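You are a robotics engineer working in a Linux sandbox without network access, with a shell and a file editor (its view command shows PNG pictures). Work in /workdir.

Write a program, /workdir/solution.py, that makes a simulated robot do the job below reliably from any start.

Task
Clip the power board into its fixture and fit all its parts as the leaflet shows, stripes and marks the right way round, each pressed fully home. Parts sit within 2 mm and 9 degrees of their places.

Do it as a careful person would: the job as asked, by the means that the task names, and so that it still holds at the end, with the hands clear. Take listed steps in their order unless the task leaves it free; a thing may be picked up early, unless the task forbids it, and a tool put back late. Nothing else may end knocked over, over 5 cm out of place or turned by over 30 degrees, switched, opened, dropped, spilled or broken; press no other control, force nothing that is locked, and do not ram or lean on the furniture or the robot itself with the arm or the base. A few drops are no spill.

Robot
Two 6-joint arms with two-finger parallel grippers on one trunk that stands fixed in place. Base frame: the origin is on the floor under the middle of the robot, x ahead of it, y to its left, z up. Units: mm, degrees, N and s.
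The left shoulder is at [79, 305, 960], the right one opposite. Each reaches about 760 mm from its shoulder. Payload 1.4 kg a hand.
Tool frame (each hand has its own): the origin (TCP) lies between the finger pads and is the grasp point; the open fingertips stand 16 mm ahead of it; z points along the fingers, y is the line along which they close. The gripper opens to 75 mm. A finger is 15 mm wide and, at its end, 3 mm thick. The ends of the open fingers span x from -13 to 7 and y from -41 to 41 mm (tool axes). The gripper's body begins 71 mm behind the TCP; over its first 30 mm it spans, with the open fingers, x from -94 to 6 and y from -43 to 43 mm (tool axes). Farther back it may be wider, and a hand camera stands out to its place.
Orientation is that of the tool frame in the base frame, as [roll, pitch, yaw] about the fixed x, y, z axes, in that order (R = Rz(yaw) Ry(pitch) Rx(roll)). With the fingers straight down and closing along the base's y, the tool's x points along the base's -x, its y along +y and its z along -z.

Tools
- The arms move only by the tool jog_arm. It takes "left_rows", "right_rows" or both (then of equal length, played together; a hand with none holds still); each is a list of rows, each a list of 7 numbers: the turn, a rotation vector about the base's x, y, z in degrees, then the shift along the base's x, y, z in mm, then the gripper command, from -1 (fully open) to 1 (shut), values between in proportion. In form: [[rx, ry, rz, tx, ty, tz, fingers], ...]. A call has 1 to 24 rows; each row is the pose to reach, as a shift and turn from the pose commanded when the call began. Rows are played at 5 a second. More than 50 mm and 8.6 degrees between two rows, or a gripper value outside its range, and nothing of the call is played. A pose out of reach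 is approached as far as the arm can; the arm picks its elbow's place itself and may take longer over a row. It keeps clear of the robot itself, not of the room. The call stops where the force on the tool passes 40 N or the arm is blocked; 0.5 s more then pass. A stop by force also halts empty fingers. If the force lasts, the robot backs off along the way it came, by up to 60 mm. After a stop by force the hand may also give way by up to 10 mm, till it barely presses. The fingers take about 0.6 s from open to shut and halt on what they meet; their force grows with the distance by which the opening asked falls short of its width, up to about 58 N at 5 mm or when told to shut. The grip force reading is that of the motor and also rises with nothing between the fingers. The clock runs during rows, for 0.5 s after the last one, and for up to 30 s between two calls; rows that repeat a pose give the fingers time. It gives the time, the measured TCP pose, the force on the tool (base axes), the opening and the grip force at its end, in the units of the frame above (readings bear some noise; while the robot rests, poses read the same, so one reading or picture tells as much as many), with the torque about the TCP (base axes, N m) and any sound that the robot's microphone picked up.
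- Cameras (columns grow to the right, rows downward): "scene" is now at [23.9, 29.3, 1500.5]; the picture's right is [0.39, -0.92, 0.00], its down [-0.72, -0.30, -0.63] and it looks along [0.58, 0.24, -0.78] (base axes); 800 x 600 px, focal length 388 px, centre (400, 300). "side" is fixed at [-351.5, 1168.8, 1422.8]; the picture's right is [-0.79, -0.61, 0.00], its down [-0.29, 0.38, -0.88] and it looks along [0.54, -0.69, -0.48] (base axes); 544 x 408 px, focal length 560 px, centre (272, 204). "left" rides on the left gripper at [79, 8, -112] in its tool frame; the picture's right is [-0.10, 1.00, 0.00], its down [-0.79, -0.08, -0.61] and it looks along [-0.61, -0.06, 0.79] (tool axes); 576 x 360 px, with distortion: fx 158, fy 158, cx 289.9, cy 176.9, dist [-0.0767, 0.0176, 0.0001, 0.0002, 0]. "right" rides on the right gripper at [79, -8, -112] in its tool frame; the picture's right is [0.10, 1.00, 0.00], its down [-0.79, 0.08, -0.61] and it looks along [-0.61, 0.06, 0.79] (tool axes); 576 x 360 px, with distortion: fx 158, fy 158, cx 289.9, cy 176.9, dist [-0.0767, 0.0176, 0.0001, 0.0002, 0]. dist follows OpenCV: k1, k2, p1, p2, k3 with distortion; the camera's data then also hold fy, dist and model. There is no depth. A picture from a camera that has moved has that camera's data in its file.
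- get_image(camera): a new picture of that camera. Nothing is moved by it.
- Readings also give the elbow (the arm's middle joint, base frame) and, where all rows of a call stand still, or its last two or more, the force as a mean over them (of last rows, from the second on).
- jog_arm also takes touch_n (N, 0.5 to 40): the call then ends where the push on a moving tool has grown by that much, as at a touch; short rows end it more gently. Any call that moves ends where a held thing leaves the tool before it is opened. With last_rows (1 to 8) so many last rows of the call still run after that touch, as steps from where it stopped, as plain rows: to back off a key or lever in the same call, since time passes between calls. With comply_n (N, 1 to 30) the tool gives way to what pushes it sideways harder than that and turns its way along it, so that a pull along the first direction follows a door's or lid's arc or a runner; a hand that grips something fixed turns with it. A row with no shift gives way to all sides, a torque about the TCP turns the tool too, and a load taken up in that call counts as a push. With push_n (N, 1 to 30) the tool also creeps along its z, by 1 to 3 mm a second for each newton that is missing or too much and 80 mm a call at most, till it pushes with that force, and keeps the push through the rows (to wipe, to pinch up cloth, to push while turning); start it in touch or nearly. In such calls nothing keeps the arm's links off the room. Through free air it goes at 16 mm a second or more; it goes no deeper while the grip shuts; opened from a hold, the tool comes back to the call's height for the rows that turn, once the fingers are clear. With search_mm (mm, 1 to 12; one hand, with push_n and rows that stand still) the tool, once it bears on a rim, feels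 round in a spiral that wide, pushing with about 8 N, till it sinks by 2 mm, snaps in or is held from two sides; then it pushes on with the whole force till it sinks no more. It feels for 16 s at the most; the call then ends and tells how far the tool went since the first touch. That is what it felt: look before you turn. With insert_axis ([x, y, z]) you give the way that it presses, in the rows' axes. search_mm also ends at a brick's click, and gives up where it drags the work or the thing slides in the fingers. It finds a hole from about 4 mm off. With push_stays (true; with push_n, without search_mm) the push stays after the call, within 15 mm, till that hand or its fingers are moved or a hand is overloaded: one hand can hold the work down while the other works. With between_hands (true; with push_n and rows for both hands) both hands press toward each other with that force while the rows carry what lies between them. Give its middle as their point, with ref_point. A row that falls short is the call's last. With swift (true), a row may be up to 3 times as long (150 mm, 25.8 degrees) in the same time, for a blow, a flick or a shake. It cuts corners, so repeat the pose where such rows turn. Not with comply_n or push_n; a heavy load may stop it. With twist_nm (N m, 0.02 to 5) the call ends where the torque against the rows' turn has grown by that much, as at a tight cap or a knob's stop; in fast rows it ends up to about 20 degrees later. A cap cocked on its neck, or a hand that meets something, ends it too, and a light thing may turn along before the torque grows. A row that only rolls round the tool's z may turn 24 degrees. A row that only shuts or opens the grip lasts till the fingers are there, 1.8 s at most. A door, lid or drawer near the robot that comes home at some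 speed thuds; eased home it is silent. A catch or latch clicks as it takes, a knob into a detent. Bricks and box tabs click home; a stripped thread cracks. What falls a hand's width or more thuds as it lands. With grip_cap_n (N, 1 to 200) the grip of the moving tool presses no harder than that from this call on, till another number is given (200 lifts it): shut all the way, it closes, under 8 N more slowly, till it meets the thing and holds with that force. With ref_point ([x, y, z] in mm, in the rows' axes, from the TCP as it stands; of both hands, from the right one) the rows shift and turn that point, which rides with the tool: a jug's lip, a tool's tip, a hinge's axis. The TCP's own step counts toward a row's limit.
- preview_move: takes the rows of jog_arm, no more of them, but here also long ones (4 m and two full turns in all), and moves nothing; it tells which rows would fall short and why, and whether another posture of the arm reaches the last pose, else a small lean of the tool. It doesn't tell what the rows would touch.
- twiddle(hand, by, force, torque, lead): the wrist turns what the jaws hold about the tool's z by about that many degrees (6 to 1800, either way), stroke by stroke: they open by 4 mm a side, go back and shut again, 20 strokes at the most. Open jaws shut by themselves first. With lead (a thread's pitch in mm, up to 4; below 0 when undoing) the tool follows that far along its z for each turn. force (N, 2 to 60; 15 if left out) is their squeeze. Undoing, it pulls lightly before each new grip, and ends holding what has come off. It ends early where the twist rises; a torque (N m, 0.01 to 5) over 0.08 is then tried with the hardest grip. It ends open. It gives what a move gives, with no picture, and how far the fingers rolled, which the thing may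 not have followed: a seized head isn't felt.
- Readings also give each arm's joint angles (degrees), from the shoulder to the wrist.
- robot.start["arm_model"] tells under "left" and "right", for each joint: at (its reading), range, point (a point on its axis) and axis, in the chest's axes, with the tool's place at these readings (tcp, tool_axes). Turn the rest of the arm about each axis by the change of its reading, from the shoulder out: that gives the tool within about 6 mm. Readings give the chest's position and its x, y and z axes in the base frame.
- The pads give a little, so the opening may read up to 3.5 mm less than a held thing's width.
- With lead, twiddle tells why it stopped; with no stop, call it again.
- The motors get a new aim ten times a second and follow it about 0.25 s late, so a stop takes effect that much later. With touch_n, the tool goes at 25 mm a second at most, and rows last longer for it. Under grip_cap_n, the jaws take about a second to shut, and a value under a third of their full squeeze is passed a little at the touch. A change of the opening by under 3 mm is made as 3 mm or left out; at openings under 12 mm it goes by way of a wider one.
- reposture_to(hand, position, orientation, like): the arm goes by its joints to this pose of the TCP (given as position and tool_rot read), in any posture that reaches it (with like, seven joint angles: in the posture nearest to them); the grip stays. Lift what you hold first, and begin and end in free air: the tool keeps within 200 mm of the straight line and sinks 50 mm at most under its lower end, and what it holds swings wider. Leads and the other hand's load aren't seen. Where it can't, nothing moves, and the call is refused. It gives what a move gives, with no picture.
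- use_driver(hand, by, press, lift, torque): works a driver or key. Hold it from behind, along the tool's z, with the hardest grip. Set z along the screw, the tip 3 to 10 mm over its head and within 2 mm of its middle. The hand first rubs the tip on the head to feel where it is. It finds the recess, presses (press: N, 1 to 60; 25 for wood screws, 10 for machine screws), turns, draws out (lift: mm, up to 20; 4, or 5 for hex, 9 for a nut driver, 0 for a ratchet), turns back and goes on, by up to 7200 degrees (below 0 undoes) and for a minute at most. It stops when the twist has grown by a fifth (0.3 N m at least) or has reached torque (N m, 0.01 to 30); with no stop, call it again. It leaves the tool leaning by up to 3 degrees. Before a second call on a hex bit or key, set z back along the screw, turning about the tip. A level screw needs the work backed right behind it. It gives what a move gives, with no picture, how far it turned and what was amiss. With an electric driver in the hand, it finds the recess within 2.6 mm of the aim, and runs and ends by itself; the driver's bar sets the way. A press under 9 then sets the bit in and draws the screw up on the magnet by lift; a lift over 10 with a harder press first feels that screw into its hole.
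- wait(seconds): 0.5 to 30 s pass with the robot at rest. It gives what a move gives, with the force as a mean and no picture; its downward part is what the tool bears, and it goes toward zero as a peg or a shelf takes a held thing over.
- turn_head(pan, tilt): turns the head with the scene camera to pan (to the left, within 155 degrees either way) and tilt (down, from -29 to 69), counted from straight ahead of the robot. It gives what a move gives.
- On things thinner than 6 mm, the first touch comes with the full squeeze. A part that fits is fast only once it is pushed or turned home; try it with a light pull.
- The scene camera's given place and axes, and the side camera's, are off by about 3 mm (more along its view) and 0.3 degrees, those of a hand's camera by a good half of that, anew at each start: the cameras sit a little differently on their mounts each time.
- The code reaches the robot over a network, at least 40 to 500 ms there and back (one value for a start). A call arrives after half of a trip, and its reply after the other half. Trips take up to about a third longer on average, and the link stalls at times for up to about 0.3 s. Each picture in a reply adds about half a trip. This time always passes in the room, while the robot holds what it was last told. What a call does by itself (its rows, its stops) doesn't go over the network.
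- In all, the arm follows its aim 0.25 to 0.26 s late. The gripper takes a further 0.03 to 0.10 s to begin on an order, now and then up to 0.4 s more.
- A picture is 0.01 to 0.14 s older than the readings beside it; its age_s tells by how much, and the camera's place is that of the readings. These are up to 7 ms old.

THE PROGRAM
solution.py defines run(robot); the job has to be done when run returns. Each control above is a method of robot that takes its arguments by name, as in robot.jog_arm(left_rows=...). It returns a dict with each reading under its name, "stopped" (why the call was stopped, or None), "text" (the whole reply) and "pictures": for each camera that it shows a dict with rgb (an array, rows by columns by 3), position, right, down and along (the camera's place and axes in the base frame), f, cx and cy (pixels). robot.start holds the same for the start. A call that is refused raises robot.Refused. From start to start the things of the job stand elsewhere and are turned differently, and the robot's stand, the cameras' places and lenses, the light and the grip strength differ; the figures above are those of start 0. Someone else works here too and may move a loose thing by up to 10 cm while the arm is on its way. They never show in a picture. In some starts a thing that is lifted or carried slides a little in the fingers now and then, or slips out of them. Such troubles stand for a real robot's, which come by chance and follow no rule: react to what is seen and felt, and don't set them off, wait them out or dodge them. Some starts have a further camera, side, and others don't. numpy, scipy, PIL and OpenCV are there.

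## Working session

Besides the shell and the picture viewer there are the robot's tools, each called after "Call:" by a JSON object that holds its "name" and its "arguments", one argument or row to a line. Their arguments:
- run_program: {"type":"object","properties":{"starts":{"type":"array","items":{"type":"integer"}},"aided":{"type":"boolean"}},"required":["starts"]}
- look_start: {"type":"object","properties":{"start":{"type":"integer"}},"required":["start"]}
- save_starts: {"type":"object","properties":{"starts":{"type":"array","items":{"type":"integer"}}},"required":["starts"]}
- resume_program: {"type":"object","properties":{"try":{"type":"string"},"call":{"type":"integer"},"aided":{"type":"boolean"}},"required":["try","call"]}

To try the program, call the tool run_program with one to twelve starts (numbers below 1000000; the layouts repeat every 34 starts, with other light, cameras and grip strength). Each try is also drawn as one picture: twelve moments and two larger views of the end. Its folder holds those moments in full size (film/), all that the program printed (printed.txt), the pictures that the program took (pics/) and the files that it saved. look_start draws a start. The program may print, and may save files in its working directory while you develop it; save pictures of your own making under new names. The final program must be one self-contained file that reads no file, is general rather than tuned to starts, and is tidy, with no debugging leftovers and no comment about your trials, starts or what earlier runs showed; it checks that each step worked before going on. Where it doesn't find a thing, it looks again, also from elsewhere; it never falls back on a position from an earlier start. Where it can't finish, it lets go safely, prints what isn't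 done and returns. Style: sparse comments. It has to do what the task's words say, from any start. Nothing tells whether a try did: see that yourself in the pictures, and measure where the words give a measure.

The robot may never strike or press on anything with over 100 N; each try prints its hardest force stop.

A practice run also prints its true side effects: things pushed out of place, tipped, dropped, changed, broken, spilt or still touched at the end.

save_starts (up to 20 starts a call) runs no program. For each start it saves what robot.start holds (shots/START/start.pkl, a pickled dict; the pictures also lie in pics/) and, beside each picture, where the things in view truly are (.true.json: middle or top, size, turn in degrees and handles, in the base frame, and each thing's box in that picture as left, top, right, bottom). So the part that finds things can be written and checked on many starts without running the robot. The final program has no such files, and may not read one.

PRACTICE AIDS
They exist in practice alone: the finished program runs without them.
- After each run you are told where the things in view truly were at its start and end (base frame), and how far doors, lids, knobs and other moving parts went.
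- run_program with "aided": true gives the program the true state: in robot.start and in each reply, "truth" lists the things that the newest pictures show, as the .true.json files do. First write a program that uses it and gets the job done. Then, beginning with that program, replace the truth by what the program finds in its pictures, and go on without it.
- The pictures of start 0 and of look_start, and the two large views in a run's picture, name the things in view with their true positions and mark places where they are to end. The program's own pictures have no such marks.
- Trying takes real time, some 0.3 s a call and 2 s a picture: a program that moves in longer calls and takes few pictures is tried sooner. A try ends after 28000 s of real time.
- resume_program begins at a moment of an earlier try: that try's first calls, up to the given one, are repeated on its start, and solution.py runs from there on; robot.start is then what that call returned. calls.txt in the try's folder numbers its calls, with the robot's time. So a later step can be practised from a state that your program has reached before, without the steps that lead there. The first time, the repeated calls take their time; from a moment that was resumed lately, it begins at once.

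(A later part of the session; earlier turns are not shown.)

```bash
cd /workdir && cat src/h_plan.py src/i_work.py
```

```text
# ---------------------------------------------------------------- choosing grasps

HANDING = 1.0
TURNS = Rotation.random(1500, random_state=0).as_matrix()


def back(T, distance):
    return T @ pose(None, (0, 0, -distance))


class Planner(Scout):
    def other(self, arm):
        return self.arms[OTHER[arm.hand]]

    def reach(self, arm, part, G, places, spare, leeway=0):
        """What it costs to have each grasp on a part at the best of some places, and which place that is."""
        cost, where = np.full(len(G), np.inf), np.zeros(len(G), int)
        down = np.einsum("pk,gkc->pgc", places[:, 2, :3], G.T[:, :3, 1:3])
        p, g = np.nonzero((np.abs(down[..., 0]) < 0.45) & (down[..., 1] < -0.3))
        p, g = np.array([p, g])[:, draw(G.cost[g], 20000)]
        W = places[p] @ G.T[g]
        free = np.minimum(slack(arm.hand, arm.joints(W)), slack(arm.hand, arm.joints(shifted(W, 25 * UP))) + 2) - leeway
        own = np.where(free > 1, 2.5 / np.maximum(free, 1), np.inf) + 3 * down[p, g, 0] ** 2
        for width in np.unique(G.width):
            balls = bulk(arm.hand, width + spare, leeway)
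            which = np.flatnonzero(G.width[g] == width)
            own[which] += 0.3 * tight(height(W[which], balls), 0.3)
            order = which[draw(own[which] + G.cost[g[which]], len(which))]
            own[order[800:]], which = np.inf, order[:800][np.isfinite(own[order[:800]])]
            own[which] += tight(clearance(W[which], balls, self.obstacles(part), 8.0), 0.7)
        order = np.argsort(-own)
        cost[g[order]], where[g[order]] = own[order], p[order]
        return cost, where

    def fitting(self, arm, part, goal, G, leeway=0):
        return self.reach(arm, part, G, goal @ part.kind.alike, 6, leeway)

    def onward(self, arm, part, goal, G, depth):
        """The grasps that lead to a goal with no more than so many hand-overs, with the cost of the rest."""
        direct = G.plus(self.fitting(arm, part, goal, G, 4)[0])
        if not depth or not len(G):
            return direct
        takers = self.onward(self.arms[OTHER[arm.hand]], part, goal, grasps(part.kind), depth - 1).sample(110)
        some = G.sample(110)
        handed = some.plus(HANDING + (together(arm.hand, some, takers) + takers.cost).min(1, initial=np.inf))
        return Grasps.join([direct, handed]).plus(0)

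    def picks(self, arm, part):
        G = grasps(part.kind)
        return G.plus(self.reach(arm, part, G, part.T[None], 13)[0])

    def rough_picks(self, arm, part):
        """Grasps that need not be square to a part: the fingers turn it as they shut."""
        sets = []
        for turn in (-28, -14, 0, 14, 28):
            twisted = turned(part.T, rz(rad(turn)), part.middle)
            for G in (grasps(part.kind), grasps(part.kind, True)):
                G = G.plus(self.reach(arm, part, G, twisted[None], 13 + abs(turn) // 3)[0] + abs(turn) / 20)[:40]
                sets.append(Grasps(inv(part.T) @ twisted @ G.T, G.width, G.cost))
        return Grasps.join(sets).plus(0)

    def first_grasp(self, part, goal):
        """The cost, the hand and the grasp with which a part is best taken up on its way to a goal."""
        picks, best = {arm: self.picks(arm, part) for arm in self.arms.values()}, (np.inf, None, None)
        for depth, enough in enumerate((2.0, 3.5, 0) if part is not self.board else (0,)):
            for arm, G in picks.items():
                G = self.onward(arm, part, goal, G, depth)
                if len(G) and G.cost[0] < best[0]:
                    best = G.cost[0], arm, G[:1]
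            if best[0] < enough:
                break
        return best

    def best_place(self, part, goal, places):
        """From which of some places a part is best taken to its goal, and at what cost."""
        best = np.inf, places[0]
        for depth, enough in enumerate((2.5, 0) if part is not self.board else (0,)):
            for arm in self.arms.values():
                G = self.onward(arm, part, goal, grasps(part.kind), depth).sample(400)
                cost, where = self.reach(arm, part, G, places, 13, 3)
                if (cost + G.cost).min(initial=np.inf) < best[0]:
                    best = (cost + G.cost).min(), places[where[np.argmin(cost + G.cost)]]
            if best[0] < enough:
                break
        return best

    def takings(self, part, goal):
        """The grasps with which the other hand may take a part over."""
        giver, taker, G = part.holder, self.other(part.holder), grasps(part.kind)
        direct = self.onward(taker, part, goal, G, 0).sample(1500)
        direct = direct.plus(HANDING + together(giver.hand, part.grasp, direct)[0])
        if direct.cost.min(initial=np.inf) < 4:
            return direct.sample(12)
        some = G.sample(2000)
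        some = self.onward(taker, part, goal, some.plus(HANDING + together(giver.hand, part.grasp, some)[0]), 1)
        return Grasps.join([direct, some]).sample(12)

    def showings(self, part):
        """Poses of the other hand, in a held part's frame, from which it sees what the holder's own camera can't."""
        arm, helper, n = part.holder, self.other(part.holder), 1500
        R, middle = TURNS[CHANCE.permutation(len(TURNS))[:n]], part.model.middle
        sight = (R @ ry(rad(CHANCE.uniform(-28, -8, n))) @ rx(rad(CHANCE.uniform(-20, 20, n))))[:, :, 2]
        far = CHANCE.uniform(95, 150, n)
        cameras = middle - far[:, None] * sight
        T, holder = pose(R, cameras) @ inv(helper.seat), [(gripper(arm.hand, part.width), inv(part.T))]
        own = unit(middle - apply(inv(part.T), arm.seat[:3, 3]))
        cost = far / 80 + 3 * hidden(part.model, np.eye(4), cameras, holder) + 3 * (sight @ own) ** 2 - np.abs(sight @ part.T[1, :3])
        cost += sum(1.5 * np.maximum(sight @ unit(middle - eye), 0) ** 4 for eye in part.eyes[-3:])
        cost += np.maximum(sight[:, 2] + 0.55, 0) * (2.5 if part.doubtful or part.kind.axis == 2 else 0.8)
        cost += np.where(clearance(T, bulk(helper.hand, round(helper.gap)), holder + [(part.model, np.eye(4))]) > 22, 0, np.inf)
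        return Grasps(T, np.full(n, round(helper.gap)), np.zeros(n)).plus(cost)[:60]

    def meetings(self, part, options, distance):
        """Poses of the holder, each with an option that the other hand can get to from some distance back; the best first."""
        giver, taker = part.holder, self.other(part.holder)
        spots = np.array(list(itertools.product((300, 370, 440), (-110, 0, 110), (TABLE + 90, TABLE + 140))))
        places = pose(TURNS, spots[:, None]).reshape(-1, 4, 4) @ pose(None, -part.model.middle)
        places = places[slack(giver.hand, giver.joints(places @ inv(part.T))) > 10]
        places, options = places[CHANCE.integers(len(places), size=40000)], options[CHANCE.integers(len(options), size=40000)]
        A, B = places @ inv(part.T), places @ options.T
        qa, qb = giver.joints(A), taker.joints(B)
        free = np.minimum(slack(giver.hand, qa), slack(taker.hand, qb))
        over = np.abs(apply(inv(self.fixture.T), places[:, :3, 3])[:, :2]) < (130, 95)
        cost = options.cost + 12 / np.maximum(free, 1e-3) + 0.7 * (A[:, 2, 2] + (B @ taker.seat)[:, 2, 2]) + places[:, 2, 3] / 250
        cost += 0.3 * over.all(1) + 0.15 * np.abs(qa - giver.q).max(1)
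        best = np.argsort(cost)[:min(300, (free > 8).sum())]
        A, B, options = A[best], B[best], options[best]
        ok = apart(giver.hand, qa[best], qb[best]) > 20
        for arm, T, gap in ((giver, A, part.width), (taker, B, min(options.width.max(initial=0) + 16, 75))):
            for poses in (T, back(T, distance)):
                balls = bulk(arm.hand, gap)
                ok &= (slack(arm.hand, arm.joints(poses)) > 5) & (height(poses, balls) > 28)
                ok &= clearance(poses, balls, self.obstacles(part)) > 26
        return [(A[k], options[[k]]) for k in np.flatnonzero(ok)[:10]]



# ---------------------------------------------------------------- handling

def raised(T, height):
    """A tool pose lifted without taking a finger toward what lies between them."""
    return shifted(T, height * unit(UP - T[2, 1] * T[:3, 1]))


def squared(kind, T):
    """How a part comes to sit in the tool frame when the fingers shut on it, and its width there."""
    across = T[1, :3]
    axis = int(np.argmax(np.abs(across)))
    if kind.axis is None or axis == kind.axis:
        normal = np.sign(across[axis]) * np.eye(3)[axis]
    else:
        normal, axis = unit(across * (np.arange(3) != kind.axis)), 1
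    face = next(face for face in (*kind.pinches, *kind.makeshift, kind.ends) if face.across == axis)
    T = turned(T, rotation(np.cross(T[:3, :3] @ normal, (0, 1, 0))), apply(T, face.centre))
    return shifted(T, (0, -apply(T, face.centre)[1], 0)), round(2 * face.half[axis])


class Worker(Planner):
    def look(self, arm, *things, least=0.4):
        view = View(self, arm)
        return all([view.observe(thing, least) for thing in things])

    def examine(self, view, part):
        """Finds a part that may have shifted, and which way round it is."""
        scale = 0.4 if part is self.board else 1
        if not part.holder:
            self.belief.blur(part, part.doubt((1.5, 1.5, 0.1), (0.3, 0.3, 3 * scale)))
        for least in (0.5, 0.6):
            if part.rivals:
                view.weigh(part)
            if view.observe(part, least):
                return True
            self.belief.blur(part, part.doubt((3, 0.3, 3), (1, 9 * scale, 1)) if part.holder else part.doubt((6, 6, 0.5), (2, 2, 10 * scale)))
        return False

    def check(self, part):
        """Looks at a loose part from new sides till it is clear how it lies."""
        arm, misses = self.nearer(part.middle), 0
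        self.make_way(arm, part.middle)
        for _ in range(3):
            if not self.face(arm, part):
                return
            view, before = View(self, arm), part.T
            if self.examine(view, part):
                if not part.doubtful and angle(before, part.T) < 12:
                    return
            elif part is self.board or not self.recognise(view, part, self.guesses(view.picture(part), part.middle, part.name, 30)):
                misses += 1
                if misses > 1:
                    self.forget(part)

    def meet(self, part, options, distance):
        """Brings a held part and the other hand together; gives the option that this came to."""
        giver, taker = part.holder, self.other(part.holder)
        for A, option in self.meetings(part, options, distance) if len(options) else []:
            goal = giver.joints(A)
            if self.route(giver, goal) is None or apart(giver.hand, goal, taker.q) < 25:
                self.park(taker)
            now, giver.q = giver.q, goal
            clear = self.route(taker, taker.joints(back(part.world @ option.T[0], distance))) is not None
            giver.q = now
            if clear:
                self.travel(giver, goal)
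                self.travel(taker, back(part.world @ option.T[0], distance), min(option.width[0] + 15, 75) if distance else None)
                return option

    def gauge(self, part):
        """Shows a held part to the other hand's camera, to learn how it sits in the fingers."""
        arm, helper = part.holder, self.other(part.holder)
        self.belief.blur(part, part.doubt((1.5, 0.1, 1.5), (0.3, 4, 0.3)) + spread(0, 5 * (np.arange(3) == part.kind.axis)))
        part.suspect(part.kind.flips, -50)
        for k in range(4):
            if not self.meet(part, self.showings(part), 0):
                self.park(helper)
                continue
            views, before = [View(self, helper), View(self, arm)], part.T
            for view in views:
                view.take_bearings()
            seen = all([self.examine(view, part) for view in views])
            part.gauged = views[1].outline(part)
            if seen and angle(before, part.T) < 8 and norm(before[:3, 3] - part.T[:3, 3]) < 4 and (k > 1 or not part.doubtful):
                return
        if part.gauged is None:
            part.gauged = View(self, arm).outline(part)

    def unmoved(self, part, view):
        """Whether a part still sits in the fingers as it was gauged."""
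        if self.slid(norm(view.outline(part) - part.gauged, axis=1).mean()) > 1.8:
            part.gauged = None
        return part.gauged is not None

    def slid(self, x):
        return x

    def seize(self, arm, part):
        arm.grip(0)
        T, width = squared(part.kind, inv(arm.tool) @ part.world)
        if not width - 4.5 - PIN * (abs(T[1, 2]) > 0.9) < arm.gap < width + 3:
            arm.grip(min(width + 14, 75))
            return False
        giver, opening = part.holder, part.width + 12
        part.put(T, spread((1.2, 0.3, 1.2), (0.7, 3, 0.7), pose(T[:3, :3].T, apply(inv(T), TIP))), arm)
        part.width, arm.clamped = width, arm.gap
        if giver:
            giver.grip(opening)
        return True

    def release(self, part, spare=12, rise=40):
        arm = part.holder
        part.put(part.world, spread(1, 20 / norm(part.model.box.half) + 0.5, pose(None, part.model.middle)))
        arm.grip(part.width + spare)
        arm.glide(raised(arm.tool, 12), raised(arm.tool, rise), step=10)

    def pick(self, arm, part, grasp):
        G, twist = grasp.T[0], 1 - np.abs(grasp.T[0, :3, 1]).max() if part.kind.axis is None else 0
        self.make_way(arm, part.middle)
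        self.travel(arm, raised(part.T @ G, 30), min(grasp.width[0] + 15 + 80 * twist, 75))
        before = part.T
        seen = self.examine(View(self, arm), part)
        if not seen or norm(apply(before, part.model.middle) - part.middle) > 12 or angle(before, part.T) > 20:
            self.check(part)
            return False
        arm.settle(raised(part.T @ G, 10), 2, 10)
        self.look(arm, part)
        arm.settle(part.T @ G, 1.2, 5)
        held = self.seize(arm, part)
        arm.glide(raised(arm.tool, 10), shifted(arm.tool, 35 * UP), step=10)
        if not held:
            self.forget(part)
        return True

    def forget(self, part):
        if part is not self.board:
            self.parts.remove(part)
        raise Trouble(f"the {part.name} is not where it was")

    def put_down(self, part, place):
        arm = part.holder
        self.make_way(arm, place[:3, 3])
        self.travel(arm, shifted(place, 25 * UP) @ inv(part.T))
        arm.glide(*[shifted(place, z * UP) @ inv(part.T) for z in (6, 3, 0, -2, -3.5)], step=8)
        self.release(part)
        part.put(place, part.doubt((5, 5, 1), (4, 4, 8)))
        part.unsettle()
        self.examine(View(self, arm), part)
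        self.check(part)

    def hand_over(self, part, options):
        """Passes a part to the other hand; tells whether there is a way to."""
        giver, taker = part.holder, self.other(part.holder)
        grasp = self.meet(part, options, 55)
        if not grasp:
            return False
        view = View(self, giver)
        view.take_bearings()
        if not self.unmoved(part, view):
            return True
        for distance in (25, 8, 0):
            view = View(self, taker)
            view.take_bearings()
            if not view.observe(part, 0.4) and distance > 20:
                part.gauged = None
                return True
            taker.settle(back(part.world @ grasp.T[0], distance), 1 + distance / 15, 5 + distance / 4)
        free = giver if self.seize(taker, part) else taker
        free.glide(back(free.tool, 15), back(free.tool, 55), step=10)
        if free is taker:
            raise Trouble(f"the {taker.hand} hand got no hold of the {part.name}")
        return True

    def feel_in(self, part, base, seat, proud, look, sway):
        """Dabs a part at its seat on a base, in a widening spiral, till it sinks from standing proud of it."""
        arm, bias = part.holder, np.zeros(2)

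        def at(x, y, z, turn=0.0):
            return base.T @ seat @ pose(rz(rad(turn)), (x, y, z)) @ inv(part.T)

        def offset():
            return (inv(base.T @ seat) @ part.world)[:3, 3]

        for k in range(24):
            n = k % 8 + 3 * (k // 8) * (k % 8 > 1)
            if k % 8 == 0:
                arm.glide(at(*offset()[:2], proud + 5), at(0, 0, proud + 5), step=8)
                look()
            spot = 0.5 * max(n - 1, 0) ** 0.5 * np.array([math.cos(2.4 * k), math.sin(2.4 * k)]) - bias
            turn = sway * (k % 3 - 1) * min(k // 3, 3) / 2
            arm.glide(at(*offset()[:2], proud + 3.5), *[at(*spot, proud + z, turn) for z in (4, 2.5, 1, -0.5, -2, -3)])
            landed = offset()
            bias += (landed[:2] - spot - bias) / (min(k, 4) + 1.5)
            self.dabbed(part, k, spot, landed, turn)
            if landed[2] < proud - 1.2:
                arm.glide(*[at(*landed[:2], z, turn) for z in (0, -1.5, -2.5)])
                self.dabbed(part, k, spot, offset(), turn)
                if offset()[2] < min(proud - 2, 2):
                    return True
        arm.glide(at(*offset()[:2], proud + 5), at(0, 0, 40), step=10)
        return False

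    def dabbed(self, *a):
        pass

    def press(self, arm, point):
        """Bears down firmly, short of the force at which the robot would back off."""
        for push in (16, 26, 31, 34, 36):
            if not arm.bear(push, point) or norm(arm.force) > 35:
                break
        self.pressed(arm, push)
        arm.bear(0, point)
        self.pressed(arm, 0)

    def pressed(self, *a):
        pass

    def clip_in(self, part, seat):
        """Lays the fuse on its clips and presses it through them."""
        arm = part.holder
        for x in (0, 1.5, -1.5):
            self.look(arm, self.board)
            way = [self.board.T @ shifted(seat, (x, 0, z)) @ inv(part.T) for z in range(16, -3, -2)]
            arm.settle(way[0], 0.8)
            for T in way[1:]:
                arm.glide(T)
                self.pressed(arm, -1)
            self.press(arm, part.middle)
            if (part.middle - apply(self.board.T, seat[:3, 3]))[2] < 2.5:
                return True
            arm.glide(way[0], way[0], step=5)
        return False

    def insert(self, part, slot):
        """Fits the part that a hand holds; tells whether it got to try."""
        arm = part.holder
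        seat = slot.seat @ part.kind.alike[self.fitting(arm, part, self.board.T @ slot.seat, part.grasp)[1][0]]
        goal = self.board.T @ seat
        self.make_way(arm, goal[:3, 3])
        high = next(h for h in (14, 24, 34, 44, 54) if h > 50 or self.room(arm, (shifted(goal, h * UP) @ inv(part.T))[None], True)[0] > 8)
        self.travel(arm, shifted(goal, high * UP) @ inv(part.T))
        view = View(self, arm)
        view.observe(self.board)
        if not self.unmoved(part, view):
            return False
        arm.settle(shifted(self.board.T @ seat, high * UP) @ inv(part.T), 1.5)
        if part.name == "fuse":
            home = self.clip_in(part, seat)
        elif home := self.feel_in(part, self.board, seat, PIN, lambda: self.look(arm, self.board), 8 if part.kind.axis == 2 else 2):
            self.press(arm, part.middle)
        if not home:
            part.gauged = None
            raise Trouble(f"the {part.name} doesn't go in")
        self.release(part, 6)
        if not (self.sits(part, seat, arm) or self.face(arm, part) and self.sits(part, seat, arm)):
            part.put(part.T, part.doubt(3, 6))
            raise Trouble(f"the {part.name} doesn't sit right")
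        part.slot = slot
        return True

    def sits(self, part, seat, arm):
        """Whether a camera sees a part down in its seat."""
        view = View(self, arm)
        part.put(self.board.T @ seat, part.doubt((0.5, 0.5, 3), 0.7))
        view.observe(self.board)
        return view.observe(part) and abs((inv(self.board.T @ seat) @ part.T)[2, 3]) < 2.2
```

```bash
cd /workdir && cat src/j_job.py src/e_grasps.py exp.py
```

```text
# ---------------------------------------------------------------- the job

class Job(Worker):
    def resting_places(self, part, rests):
        """Poses in which a part can be left for the time being, and what each costs."""
        if part is self.board:
            places = self.fixture.T @ pose(rz(rad([s * a for s in (-1, 1) for a in range(60, 121, 15)])), (0, 0, 5.8))
            return places, np.zeros(len(places))
        spots = apply(self.fixture.T, [(x, y, 0) for x in range(-340, 341, 20) for y in range(-185, 150, 20)]) * (1, 1, 0) + TABLE * UP
        room = clearance(pose(None, spots), np.array([(0, 0, 4, 0.0)]), self.obstacles(part), 70.0)
        cost = np.where((room > 30) & self.bare(spots), 25 / np.maximum(room, 1) + norm((spots - (390, 0, 0))[:, :2], axis=1) / 250, np.inf)
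        spots, cost = (a[draw(cost, min(25, np.isfinite(cost).sum()))] for a in (spots, cost))
        turns = pose(rz(rad(np.arange(0, 360, 20)))) @ np.array(rests)[:, None]
        places = pose(None, spots)[:, None] @ turns.reshape(-1, 4, 4)
        return places.reshape(-1, 4, 4), np.repeat(cost, places.shape[1])

    def set_aside(self, part, goal):
        """Moves a part to where it can be taken up well for its goal."""
        if not part.holder:
            arm, G = min(((arm, self.rough_picks(arm, part)) for arm in self.arms.values()), key=lambda o: o[1].cost.min(initial=np.inf))
            if not len(G):
                raise Trouble(f"no hand can get at the {part.name}")
            if not self.pick(arm, part, G[:1]):
                return
            self.examine(View(self, arm), part)
        arm, (places, cost) = part.holder, self.resting_places(part, part.kind.steady)
        ways = Grasps(places @ inv(part.T), np.full(len(places), part.width), cost)
        ways = ways.plus(self.reach(arm, part, ways, np.eye(4)[None], 12, 3)[0]).sample(200)
        if not len(ways):
            raise Trouble(f"there is nowhere to put the {part.name} down")
        self.put_down(part, self.best_place(part, goal, ways.T @ part.T)[1])

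    def fetch(self, part, goal):
        """Takes a part up by a grasp that leads on to its goal; moves it first where that pays."""
        for limit in (2.2, 3.5, 6, 12):
            cost, arm, grasp = self.first_grasp(part, goal)
            self.planned(part, cost, arm, grasp)
            rest = max(part.kind.steady, key=lambda T: T[2, :3] @ part.T[2, :3])
            if cost > limit and self.best_place(part, goal, self.resting_places(part, [rest])[0])[0] + 1 < cost or cost > limit + 3:
                self.set_aside(part, goal)
            elif self.pick(arm, part, grasp):
                return
        raise Trouble(f"there is no good grasp on the {part.name}")

    def planned(self, *a):
        pass

    def get_bearings(self):
        places = self.survey()
        for arm in self.arms.values():
            self.make_way(arm, self.fixture.T[:3, 3])
            self.calibrate(arm)
        self.inspect(places)

    def clear_fixture(self):
        for part in list(self.parts):
            if self.in_fixture(part.middle) or part.holder:
                if not part.holder:
                    self.check(part)
                self.set_aside(part, self.fixture.T @ SEAT @ next(s for s in SLOTS if s.kind == part.name).seat)

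    def lay_board(self):
        board, fixture = self.board, self.fixture
        if not board.holder:
            self.check(board)
            self.fetch(board, fixture.T @ SEAT)
        arm = board.holder
        self.examine(View(self, arm), board)
        if not np.isfinite(self.fitting(arm, board, fixture.T @ SEAT, board.grasp)[0][0]):
            self.set_aside(board, fixture.T @ SEAT)
            raise Trouble("the board has to be gripped anew")
        self.make_way(arm, fixture.T[:3, 3])
        self.travel(arm, shifted(fixture.T, 28 * UP) @ inv(board.T))

        def look():
            view = View(self, arm)
            view.observe(fixture)
            self.belief.blur(board, board.doubt(1, 1))
            self.examine(view, board)

        look()
        arm.settle(shifted(fixture.T, 22 * UP) @ inv(board.T), 1.5)
        if not self.feel_in(board, fixture, SEAT, 3.5, look, 0.3):
            raise Trouble("the board doesn't go into its fixture")
        arm.bear(6, board.middle)
        arm.bear(0, board.middle)
        self.release(board)
        look()
        off = inv(fixture.T @ SEAT) @ board.T
        if norm(off[:2, 3]) > 2 or apply(off, [(x, y, 0) for x in (-100, 100) for y in (-65, 65)])[:, 2].max() > 1.8:
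            raise Trouble("the board doesn't lie flat in its fixture")
        self.mounted = True

    def stroke(self, pivot):
        """The hand and the poses with which a clip is turned on from where it stands."""
        turns, best = np.r_[np.arange(min(self.clips[pivot], 80), 88, 6), 93], (np.inf, None, None)
        W = self.fixture.T @ np.array([wing(pivot, turn) for turn in turns])
        for arm, lean, flip in itertools.product(self.arms.values(), range(0, 51, 5), (1, -1)):
            z = aim(deg(math.atan2(W[0, 1, 3] - 300 * SIDE[arm.hand], W[0, 0, 3] - 60)), lean)[:, 2]
            y = flip * unit(np.cross(z, W[:, :3, 0]))
            x = np.cross(y, z)
            T = pose(np.stack([x, y, 0 * x + z], -1), apply(W, (3, 0, 8.5)) - 16 * z - 0.75 * x)
            n = int(np.argmin(np.r_[np.minimum(slack(arm.hand, arm.joints(T)), slack(arm.hand, arm.joints(shifted(T, 25 * UP)))) > 3, False]))
            cost = lean / 12 + 2.5 * (n < len(T)) * (1 - n / 2 / len(T))
            if n >= min(len(T), 4) and cost < best[0]:
                best = cost, arm, T[:n]
        if best[1] is None:
            raise Trouble("a clip is out of reach")
        return best[1:]

    def read_clip(self, arm, pivot):
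        view = View(self, arm)
        view.observe(self.board)
        picture = view.picture()
        found = max((fit(picture, CLIP, self.fixture.T @ wing(pivot, turn), spread(1, (0.3, 0.3, 6)), (0.8, 0, 0)) for turn in range(0, 91, 15)),
                    key=lambda e: e.gain)
        self.note(view, self.board, found)
        self.clips[pivot] = 45 + np.sign(pivot[0] * pivot[1]) * deg(heading(inv(self.fixture.T @ wing(pivot, 45)) @ found.T))

    def shut_clip(self, pivot):
        for _ in range(4):
            arm, poses = self.stroke(pivot)
            self.make_way(arm, poses[0, :3, 3])
            self.travel(arm, shifted(poses[0], 20 * UP), 17)
            self.look(arm, self.board)
            arm.settle(poses[0], 1.2, 6)
            arm.grip(0)
            arm.glide(*poses[1:], poses[-1], step=24)
            arm.grip(17)
            arm.glide(shifted(arm.tool, 25 * UP), step=10)
            self.read_clip(arm, pivot)
            if self.clips[pivot] > 85:
                return
        raise Trouble("a clip doesn't shut")

    def fit_part(self, slot):
        part = next((part for part in self.parts if part.holder), None)
        if part is None:
            part = self.find(slot.kind)
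            self.check(part)
            self.fetch(part, self.board.T @ slot.seat)
        for _ in range(6):
            if part.gauged is None:
                self.gauge(part)
            goal = self.board.T @ slot.seat
            direct = self.fitting(part.holder, part, goal, part.grasp)[0][0]
            options = self.takings(part, goal) if direct > 2.5 else part.grasp[:0]
            self.planned(part, direct, options.cost.min(initial=np.inf), None)
            if self.hand_over(part, options[options.cost < min(direct, 7)]):
                continue
            if not np.isfinite(direct):
                break
            if self.insert(part, slot):
                return
        self.set_aside(part, goal)
        raise Trouble(f"the {part.name} has to be gripped anew")

    def find(self, name):
        for _ in range(3):
            loose = [part for part in self.parts if part.name == name and not part.slot]
            if loose:
                return min(loose, key=lambda part: norm(part.middle - self.fixture.T[:3, 3]))
            self.take_stock()
        raise Trouble(f"no {name} is to be seen")

    def recover(self):
        """Takes the hands up into free air, and forgets what they have lost."""
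        for arm in self.arms.values():
            load = self.held(arm)
            if load and arm.gap < arm.clamped - 4:
                load.put(load.world, spread(30, 20))
                if load is not self.board:
                    self.parts.remove(load)
                arm.grip(30)
            if self.room(arm, arm.tool[None])[0] < 15:
                arm.glide(raised(arm.tool, 40), step=10)

    def attempt(self, step, *args):
        for left in range(5, -1, -1):
            try:
                return step(*args)
            except Trouble as trouble:
                self.troubled(trouble)
                if not left:
                    raise
                self.recover()

    def troubled(self, trouble):
        pass

    def steps(self):
        yield "find the things", self.get_bearings
        yield "empty the fixture", self.clear_fixture
        yield "lay the board in", self.lay_board
        for pivot in PIVOTS:
            yield "shut a clip", partial(self.shut_clip, pivot)
        yield "look round", self.take_stock
        for slot in SLOTS:
            yield f"fit the {slot.kind}", partial(self.fit_part, slot)


def run(robot):
    job = Job(robot)
    for name, step in job.steps():
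        job.attempt(step)


# ---------------------------------------------------------------- room and grasps

def clearance(poses, balls, obstacles, most=30.0):
    """How far balls that ride on each of some poses stay from the obstacles, up to a most."""
    P = apply(poses, balls[:, :3]).reshape(-1, 3).astype(np.float32)
    radii = np.tile(balls[:, 3], len(poses))
    gaps = np.full(len(P), most)
    for model, T in obstacles:
        Q = apply(inv(T), P)
        close = np.flatnonzero((np.abs(Q - model.box.centre) - model.box.half).max(1) - radii < gaps)
        if len(close):
            gaps[close] = np.minimum(gaps[close], model.distance(Q[close]) - radii[close])
    return gaps.reshape(len(poses), -1).min(1) if len(poses) else gaps


def height(poses, balls):
    return (poses[:, 2, :3] @ balls[:, :3].T - balls[:, 3]).min(1) + poses[:, 2, 3] - TABLE


def apart(hand, q, other):
    """Room between the arms' links, at joint angles of one and of the other."""
    gaps = norm(limbs(hand, q)[..., None, :] - limbs(OTHER[hand], other)[..., None, :, :], axis=-1) - 85
    gaps[..., -2:, -2:] = np.inf
    return gaps.min((-1, -2))


def rim(model, T):
    """Small balls on the edges of a thing."""
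    P = np.concatenate([model.hull[::len(model.hull) // 24 + 1], model.box.corners * 0.5 + model.middle * 0.5])
    if model.box.half.max() > 50:
        P = np.concatenate([P, [(x, y, -0.8) for x in np.linspace(-100, 100, 11) for y in np.linspace(-65, 65, 8)]])
    return np.c_[apply(T, P), np.zeros(len(P))]


@dataclass
class Grasps:
    """Tool poses in a part's frame, the part's width there, and what each costs."""
    T: np.ndarray
    width: np.ndarray
    cost: np.ndarray

    def __getitem__(self, which):
        return Grasps(self.T[which], self.width[which], self.cost[which])

    def __len__(self):
        return len(self.T)

    def plus(self, cost):
        """These grasps with a further cost, the cheapest first, without the impossible ones."""
        total = self.cost + cost
        return Grasps(self.T, self.width, total)[np.argsort(total)[:np.isfinite(total).sum()]]

    def sample(self, n):
        return self[draw(self.cost, n)]

    @staticmethod
    def join(sets):
        return Grasps(*(np.concatenate([getattr(s, name) for s in sets]) for name in ("T", "width", "cost")))


CHANCE = np.random.default_rng(0)


def draw(costs, n):
    """Which n to look into: mostly cheap ones."""
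    return np.argsort(costs - 0.3 * CHANCE.gumbel(size=len(costs)))[:n]


def tight(gap, least):
    return np.where(gap > least, (2.2 / np.maximum(gap - least + 1.5, 1)) ** 2, np.inf)


def together(hand, givers, takers):
    """The cost of both grippers being on a part, for each pair of grasps."""
    rel = inv(givers.T)[:, None] @ takers.T
    gaps = np.where(rel[..., 2, 2] < 0.6, 8.0, -1.0)
    for a, b in itertools.product(np.unique(givers.width), np.unique(takers.width)):
        for own, other, count in ((a, b + 10, 16), (a + 6, b, 16), (a, b + 10, None), (a + 6, b, None)):
            which = (gaps > 3) & (givers.width == a)[:, None] & (takers.width == b)
            room = clearance(rel[which], bulk(OTHER[hand], other)[:count], [(gripper(hand, own), np.eye(4))], 8.0)
            gaps[which] = np.minimum(gaps[which], room)
    return tight(gaps, 3)


def weakness(kind, face, T):
    """From 0 for a full grip to over 1 for one that can't be trusted."""
    u, v = (face.across + 1) % 3, (face.across + 2) % 3
    steps = np.linspace(-0.92, 0.92, 12)
    spots = np.tile(face.centre, (144, 1))
    spots[:, [u, v]] += np.array(list(itertools.product(steps, steps))) * face.half[[u, v]]
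    x, _, z = np.moveaxis(apply(inv(T), spots), -1, 0)
    touch = (z < 16) & (z > -4) & (x < EDGE) & (x > FINGER[0][1] + 0.9 * (z - 16))
    count = touch.sum(1) + 1e-6
    centre = touch @ spots / count[:, None]
    reach = np.sqrt(np.maximum(touch @ (spots * spots).sum(1) / count - (centre * centre).sum(1), 1e-6))
    narrow = min(face.half[u], face.half[v])
    area = count / 36 * face.half[u] * face.half[v] * max(3.5 / narrow, 1)
    off = norm((centre - kind.model.middle)[:, [k for k in (u, v) if k != 2]], axis=1) * (kind is not BOARD)
    return (2.0 / reach) ** 2 + (35 / area) ** 2 + (off / 9) ** 2


@lru_cache(None)
def grasps(kind, rough=False):
    """Ways to hold a part; the rough ones, end to end, only serve to move it on the table."""
    sets = []
    for face in (kind.ends, *kind.makeshift) if rough else kind.pinches:
        a, u, v = face.across, (face.across + 1) % 3, (face.across + 2) % 3
        n = 12000 if kind.axis is None else 60000
        turn, flip = CHANCE.uniform(0, 2 * math.pi, n), CHANCE.choice((-1, 1), n)
        y, z = flip[:, None] * np.eye(3)[a], np.outer(np.cos(turn), np.eye(3)[u]) + np.outer(np.sin(turn), np.eye(3)[v])
        x = np.cross(y, z)
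        tip = face.centre + CHANCE.uniform(-1, 1, (n, 3)) * np.maximum(face.half, 7) * (np.arange(3) != a)
        T, width = pose(np.stack([x, y, z], -1), tip - 16 * z - 0.75 * x), round(2 * face.half[a])
        cost = np.concatenate([weakness(kind, face, some) for some in np.array_split(T, n // 3000)])
        found = Grasps(T, np.full(n, width), cost + rough)[(cost < 1.3) & (((tip - face.centre) * z).sum(1) < 9)]
        found = found[np.concatenate([clearance(some, bulk("left", width), [(kind.model, np.eye(4))], 1.0) > -1.2
                                      for some in np.array_split(found.T, n // 3000)])]
        if kind.axis is not None:
            found.T = pose(about(kind.axis, CHANCE.uniform(0, math.pi, len(found)))) @ found.T
        sets.append(found)
    return Grasps.join(sets)
import sys; sys.path.insert(0,'/workdir')
from lib import *
import resource,pickle,time,os,json,traceback
from dev import fixture_from,things
np.set_printoptions(precision=1,suppress=True,linewidth=200)
NAME={'signal header':'header','cartridge fuse':'fuse','ring choke':'choke','board relay':'relay','finned regulator':'regulator'}
def tw(T): return untwist(T)*[1,1,1,57.3,57.3,57.3]
def show(c,size=200,gam=.7):
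    ims=[c.seen,np.where(c.free[...,None],c.drawn,0)]
    k=size/max(c.seen.shape[:2]); ims=[(255*(i.clip(0,255)/255)**gam).astype(np.uint8) for i in ims]
    return np.hstack([cv2.resize(i[::-1,::-1,::-1],None,fx=k,fy=k,interpolation=cv2.INTER_CUBIC) for i in ims])
class Counted:
    "counts the calls, and keeps what stopped them"
    def __init__(s,r,n=0): s.true=[];s.r=r;s.n=n;s.start=r.start;s.Refused=r.Refused;s.log=print
    def __getattr__(s,k):
        def f(**kw):
            s.n+=1;r=getattr(s.r,k)(**kw)
            extra=[l[:150] for l in r['text'].split('\n') if l.startswith('stopped') or 'out of reach' in l or 'sound' in l or 'heard' in l]
            if extra: s.log('  !!',extra)
            if k=='get_image' and 'truth' in r: s.true=things(r['truth'])
            return r
        return f
def kindof(n): return Kind(OPEN_FIXTURE) if n=='fixture' else BOARD if n=='board' else KINDS[n]
class Dev(Job):
    n=0;cheat=True
    def log(s,*a):
        with open('log.txt','a') as f: print(f"{s.rig.reply['t']:.0f}",*[round(float(x),2) if isinstance(x,(float,np.floating)) else x for x in a],file=f)
    def keep(s,view,thing,**kw):
        s.n+=1;p=view.picture(thing)
        if not hasattr(view,'file'): view.file=f'shot{s.n:03d}.png';cv2.imwrite(view.file,p.rgb[...,::-1])
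        lab=lambda t:(t.name,t.world)
        pickle.dump(dict(name=thing and thing.name,hand=view.arm.hand,file=view.file,f=p.lens.f,centre=p.lens.centre,dist=p.lens.dist,soft=p.lens.softness,camera=p.camera,T=thing and thing.world,
            tools=[(a.hand,a.gap,a.tool) for a in s.arms.values()],held=getattr(thing,'holder',None) and thing.holder.hand,others=[lab(t) for t in s.parts if t is not thing],**kw),open(f'fit{s.n:03d}.pkl','wb'))
    def offtruth(s,thing,view=None):
        if not hasattr(s,'piv'): s.piv={t['name']:t for n in (startno()%34,) for c in ('scene','side','left','right') if os.path.exists(f:=f'/workdir/shots/{n}/pics/000_{c}.true.json') for t in json.load(open(f))['things'] if 'pivot' in t} if startno()<34 else {}
        true=getattr(view,'true',s.rig.robot.true);s.piv.update({t['name']:t for t in true if 'pivot' in t})
        mine=[t for t in true if NAME.get(t['name'],t['name'])==thing.name]
        if len({n.split()[1] for n in s.piv})<2 or not mine: return ''
        T=shifted(fixture_from(s.piv.values())[0],-.9*UP)@inv(s.fixture.T)@thing.world;c=apply(T,thing.model.box.centre);t=min(mine,key=lambda t:norm(c-t['centre']))
        d=c-t['centre'];return f"|T {d[0]:.0f} {d[1]:.0f} {d[2]:.0f} y{(deg(heading(T))-t['yaw']+180)%360-180:.0f} t{deg(math.acos(T[2,2].clip(-1,1)))-t['tilt']:.0f}"
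    def note(s,view,thing,found):
        s.keep(view,thing,match=found.match,off=s.offtruth(thing,view))
        s.log('  see',s.n,view.arm.hand[0],thing.name[:9],round(found.match,2),int(found.gain),round(found.presence,2),*([tw(inv(view.before)@thing.world).round().astype(int)] if thing.name not in('board','fixture') and getattr(view,'whose',0) is thing else []),s.offtruth(thing,view))
        if found.last: cv2.imwrite(f'fit{s.n:03d}.jpg',show(found.last))
    def weighed(s,part,ways,fits):
        o=sorted(range(len(fits)),key=lambda k:-ways[k][1]-fits[k].gain)
        s.log('  weigh',len(ways),[(k,int(ways[k][1]),int(fits[k].gain)) for k in o[:4]])
    def identified(s,view,place,found,likely):
        s.keep(view,None,place=place);s.log('ident',s.n,place[:2],*[f"{n[:8]} {f[0][0]:.0f} m{f[0][1].match:.2f} p{f[0][1].presence:.2f} |" for n,f in found.items()])
        for n,f in sorted(found.items(),key=lambda e:e[1][0][0]):
            if f[0][1].last: cv2.imwrite(f'fit{s.n:03d}.jpg',show(f[0][1].last))
    def furnished(s,f): s.log(' furn',[(int(e.gain),round(float(e.match),2)) for e in f])
    def charted(s,view,odd):
        s.n+=1;p=view.source;cv2.imwrite(f'scene{s.n:03d}.png',p.rgb[...,::-1]);pickle.dump((dict(f=p.lens.f,cx=p.lens.centre[0]+.5,cy=p.lens.centre[1]+.5),p.camera,{h:a.q for h,a in s.arms.items()}),open(f'scene{s.n:03d}.pkl','wb'))
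        cv2.imwrite(f'odd{s.n:03d}.jpg',np.vstack([view.picture.rgb[...,::-1].astype(np.uint8),cv2.cvtColor(np.clip(odd*8,0,255).astype(np.uint8),cv2.COLOR_GRAY2BGR)]))
    def dabbed(s,part,k,spot,landed,turn): s.log('  dab',k,spot,landed,turn)
    def pressed(s,arm,push): s.log('  press',push,arm.force,*[tw(inv(s.board.T)@p.world)[:3] for p in s.parts if p.holder])
    def planned(s,part,a,b,G): s.log('plan',part.name,a,getattr(b,'hand',b),G and (G.width[0],tw(G.T[0])))
    def troubled(s,t): s.log('TROUBLE',t)
    def truth(s,cam='scene'): return things(s.rig.robot.get_image(camera=cam)['truth'])
    def mark(s,what):
        s.log('==',what,'call',s.rig.robot.n,'cpu',int(time.process_time()),'MB',resource.getrusage(0).ru_maxrss//1024);dump(s,f'state{s.rig.robot.n}.pkl')
    def seize(s,arm,part):
        w=part.world;r=super().seize(arm,part);s.log('  seize',arm.hand,r,arm.gap,part.width,tw(inv(w)@part.world));return r
    def gauge(s,p): w=p.T;super().gauge(p);s.log('  gauged',tw(inv(p.T)),'moved',tw(inv(w)@p.T))
    def sits(s,part,seat,arm):
        r=super().sits(part,seat,arm);s.log('  sits',r,tw(inv(s.board.T@seat)@part.T)[:3]);return r
    def slid(s,x): s.log('  shift',x);return x
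    def belongs(s,*a): r=super().belongs(*a);r and s.log('  belongs');return r
    def read_clip(s,arm,p): super().read_clip(arm,p);s.log('  clip',p,arm.hand,s.clips[p])
_obs=View.observe
def observe(s,thing,least=.5): s.before=thing.world;s.whose=thing;return _obs(s,thing,least)
View.observe=observe
def allthings(b): return [t for t in b.belief.spans if isinstance(t,Thing)]
def dump(b,name):
    r,lenses,rep,fu=b.rig.robot,b.rig.lenses,b.rig.reply,(b.furniture,b.hiders)
    for t in allthings(b): t.kind=t.model=None
    b.rig.robot=b.rig.reply=None;b.furniture,b.hiders=[[(m.solids,T) for m,T in x] for x in fu];b.calls=r.n
    b.rig.lenses={k:(dict(f=l.f,cx=l.centre[0]+.5,cy=l.centre[1]+.5,dist=l.dist),l.height,l.width,l.softness) for k,l in lenses.items()}
    pickle.dump(b,open(name,'wb'));b.rig.robot,b.rig.lenses,b.rig.reply,(b.furniture,b.hiders)=r,lenses,rep,fu;rekind(b)
def rekind(b):
    for t in allthings(b):
        t.kind=kindof(t.name);t.model=t.kind.model
        if t.slot: t.slot=SLOTS[SLOTS.index(t.slot)]
def load(robot,name,cls=None):
    b=pickle.load(open('/workdir/runs/'+name+'.pkl','rb'));b.__class__=cls or b.__class__;b.rig.robot=Counted(robot,b.calls);b.rig.robot.log=b.log;b.rig.reply=robot.start;b.n=0
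    for k,(d,h,w,soft) in b.rig.lenses.items(): b.rig.lenses[k]=Lens(dict(d,rgb=np.zeros((h,w,3))));b.rig.lenses[k].softness=soft
    b.furniture,b.hiders=[[(Model(s),T) for s,T in x] for x in (b.furniture,b.hiders)];rekind(b);return b
def txt(b): return [l for l in b.rig.reply['text'].split('\n') if (l.split(':')[0] not in b.rig.reply or l.startswith('stopped')) and 'joints allow' not in l and 'stops so far' not in l]+[b.rig.reply['stopped']]
_init=View.__init__
def init(s,*a): _init(s,*a);View.last=s;s.true=s.bench.rig.robot.true
View.__init__=init
def begin(robot,cls=Dev):
    r=Counted(robot);b=cls(r);r.log=b.log;return b
def startno(): return int(os.getcwd().split('start')[-1].split('_')[0])

def go(robot,state=None,upto=99,cls=Dev,skip=()):
    b=load(robot,state,cls) if state else begin(robot,cls)
    first=getattr(b,'stage',0);bad=0
    for k,(name,step) in enumerate(list(b.steps())[:upto]):
        if k>=first and k not in skip:
            b.stage=k;b.mark(f'{k} {name}')
            try: b.attempt(step)
            except Exception as e:
                b.log('FAILED',e if isinstance(e,Trouble) else traceback.format_exc()[-900:]);print('failed',name);bad+=1
                if k<3 or bad>2 or any(p.holder for p in b.parts): return b
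                b.recover()
    b.stage=k+1;b.mark('end')
    return b
```

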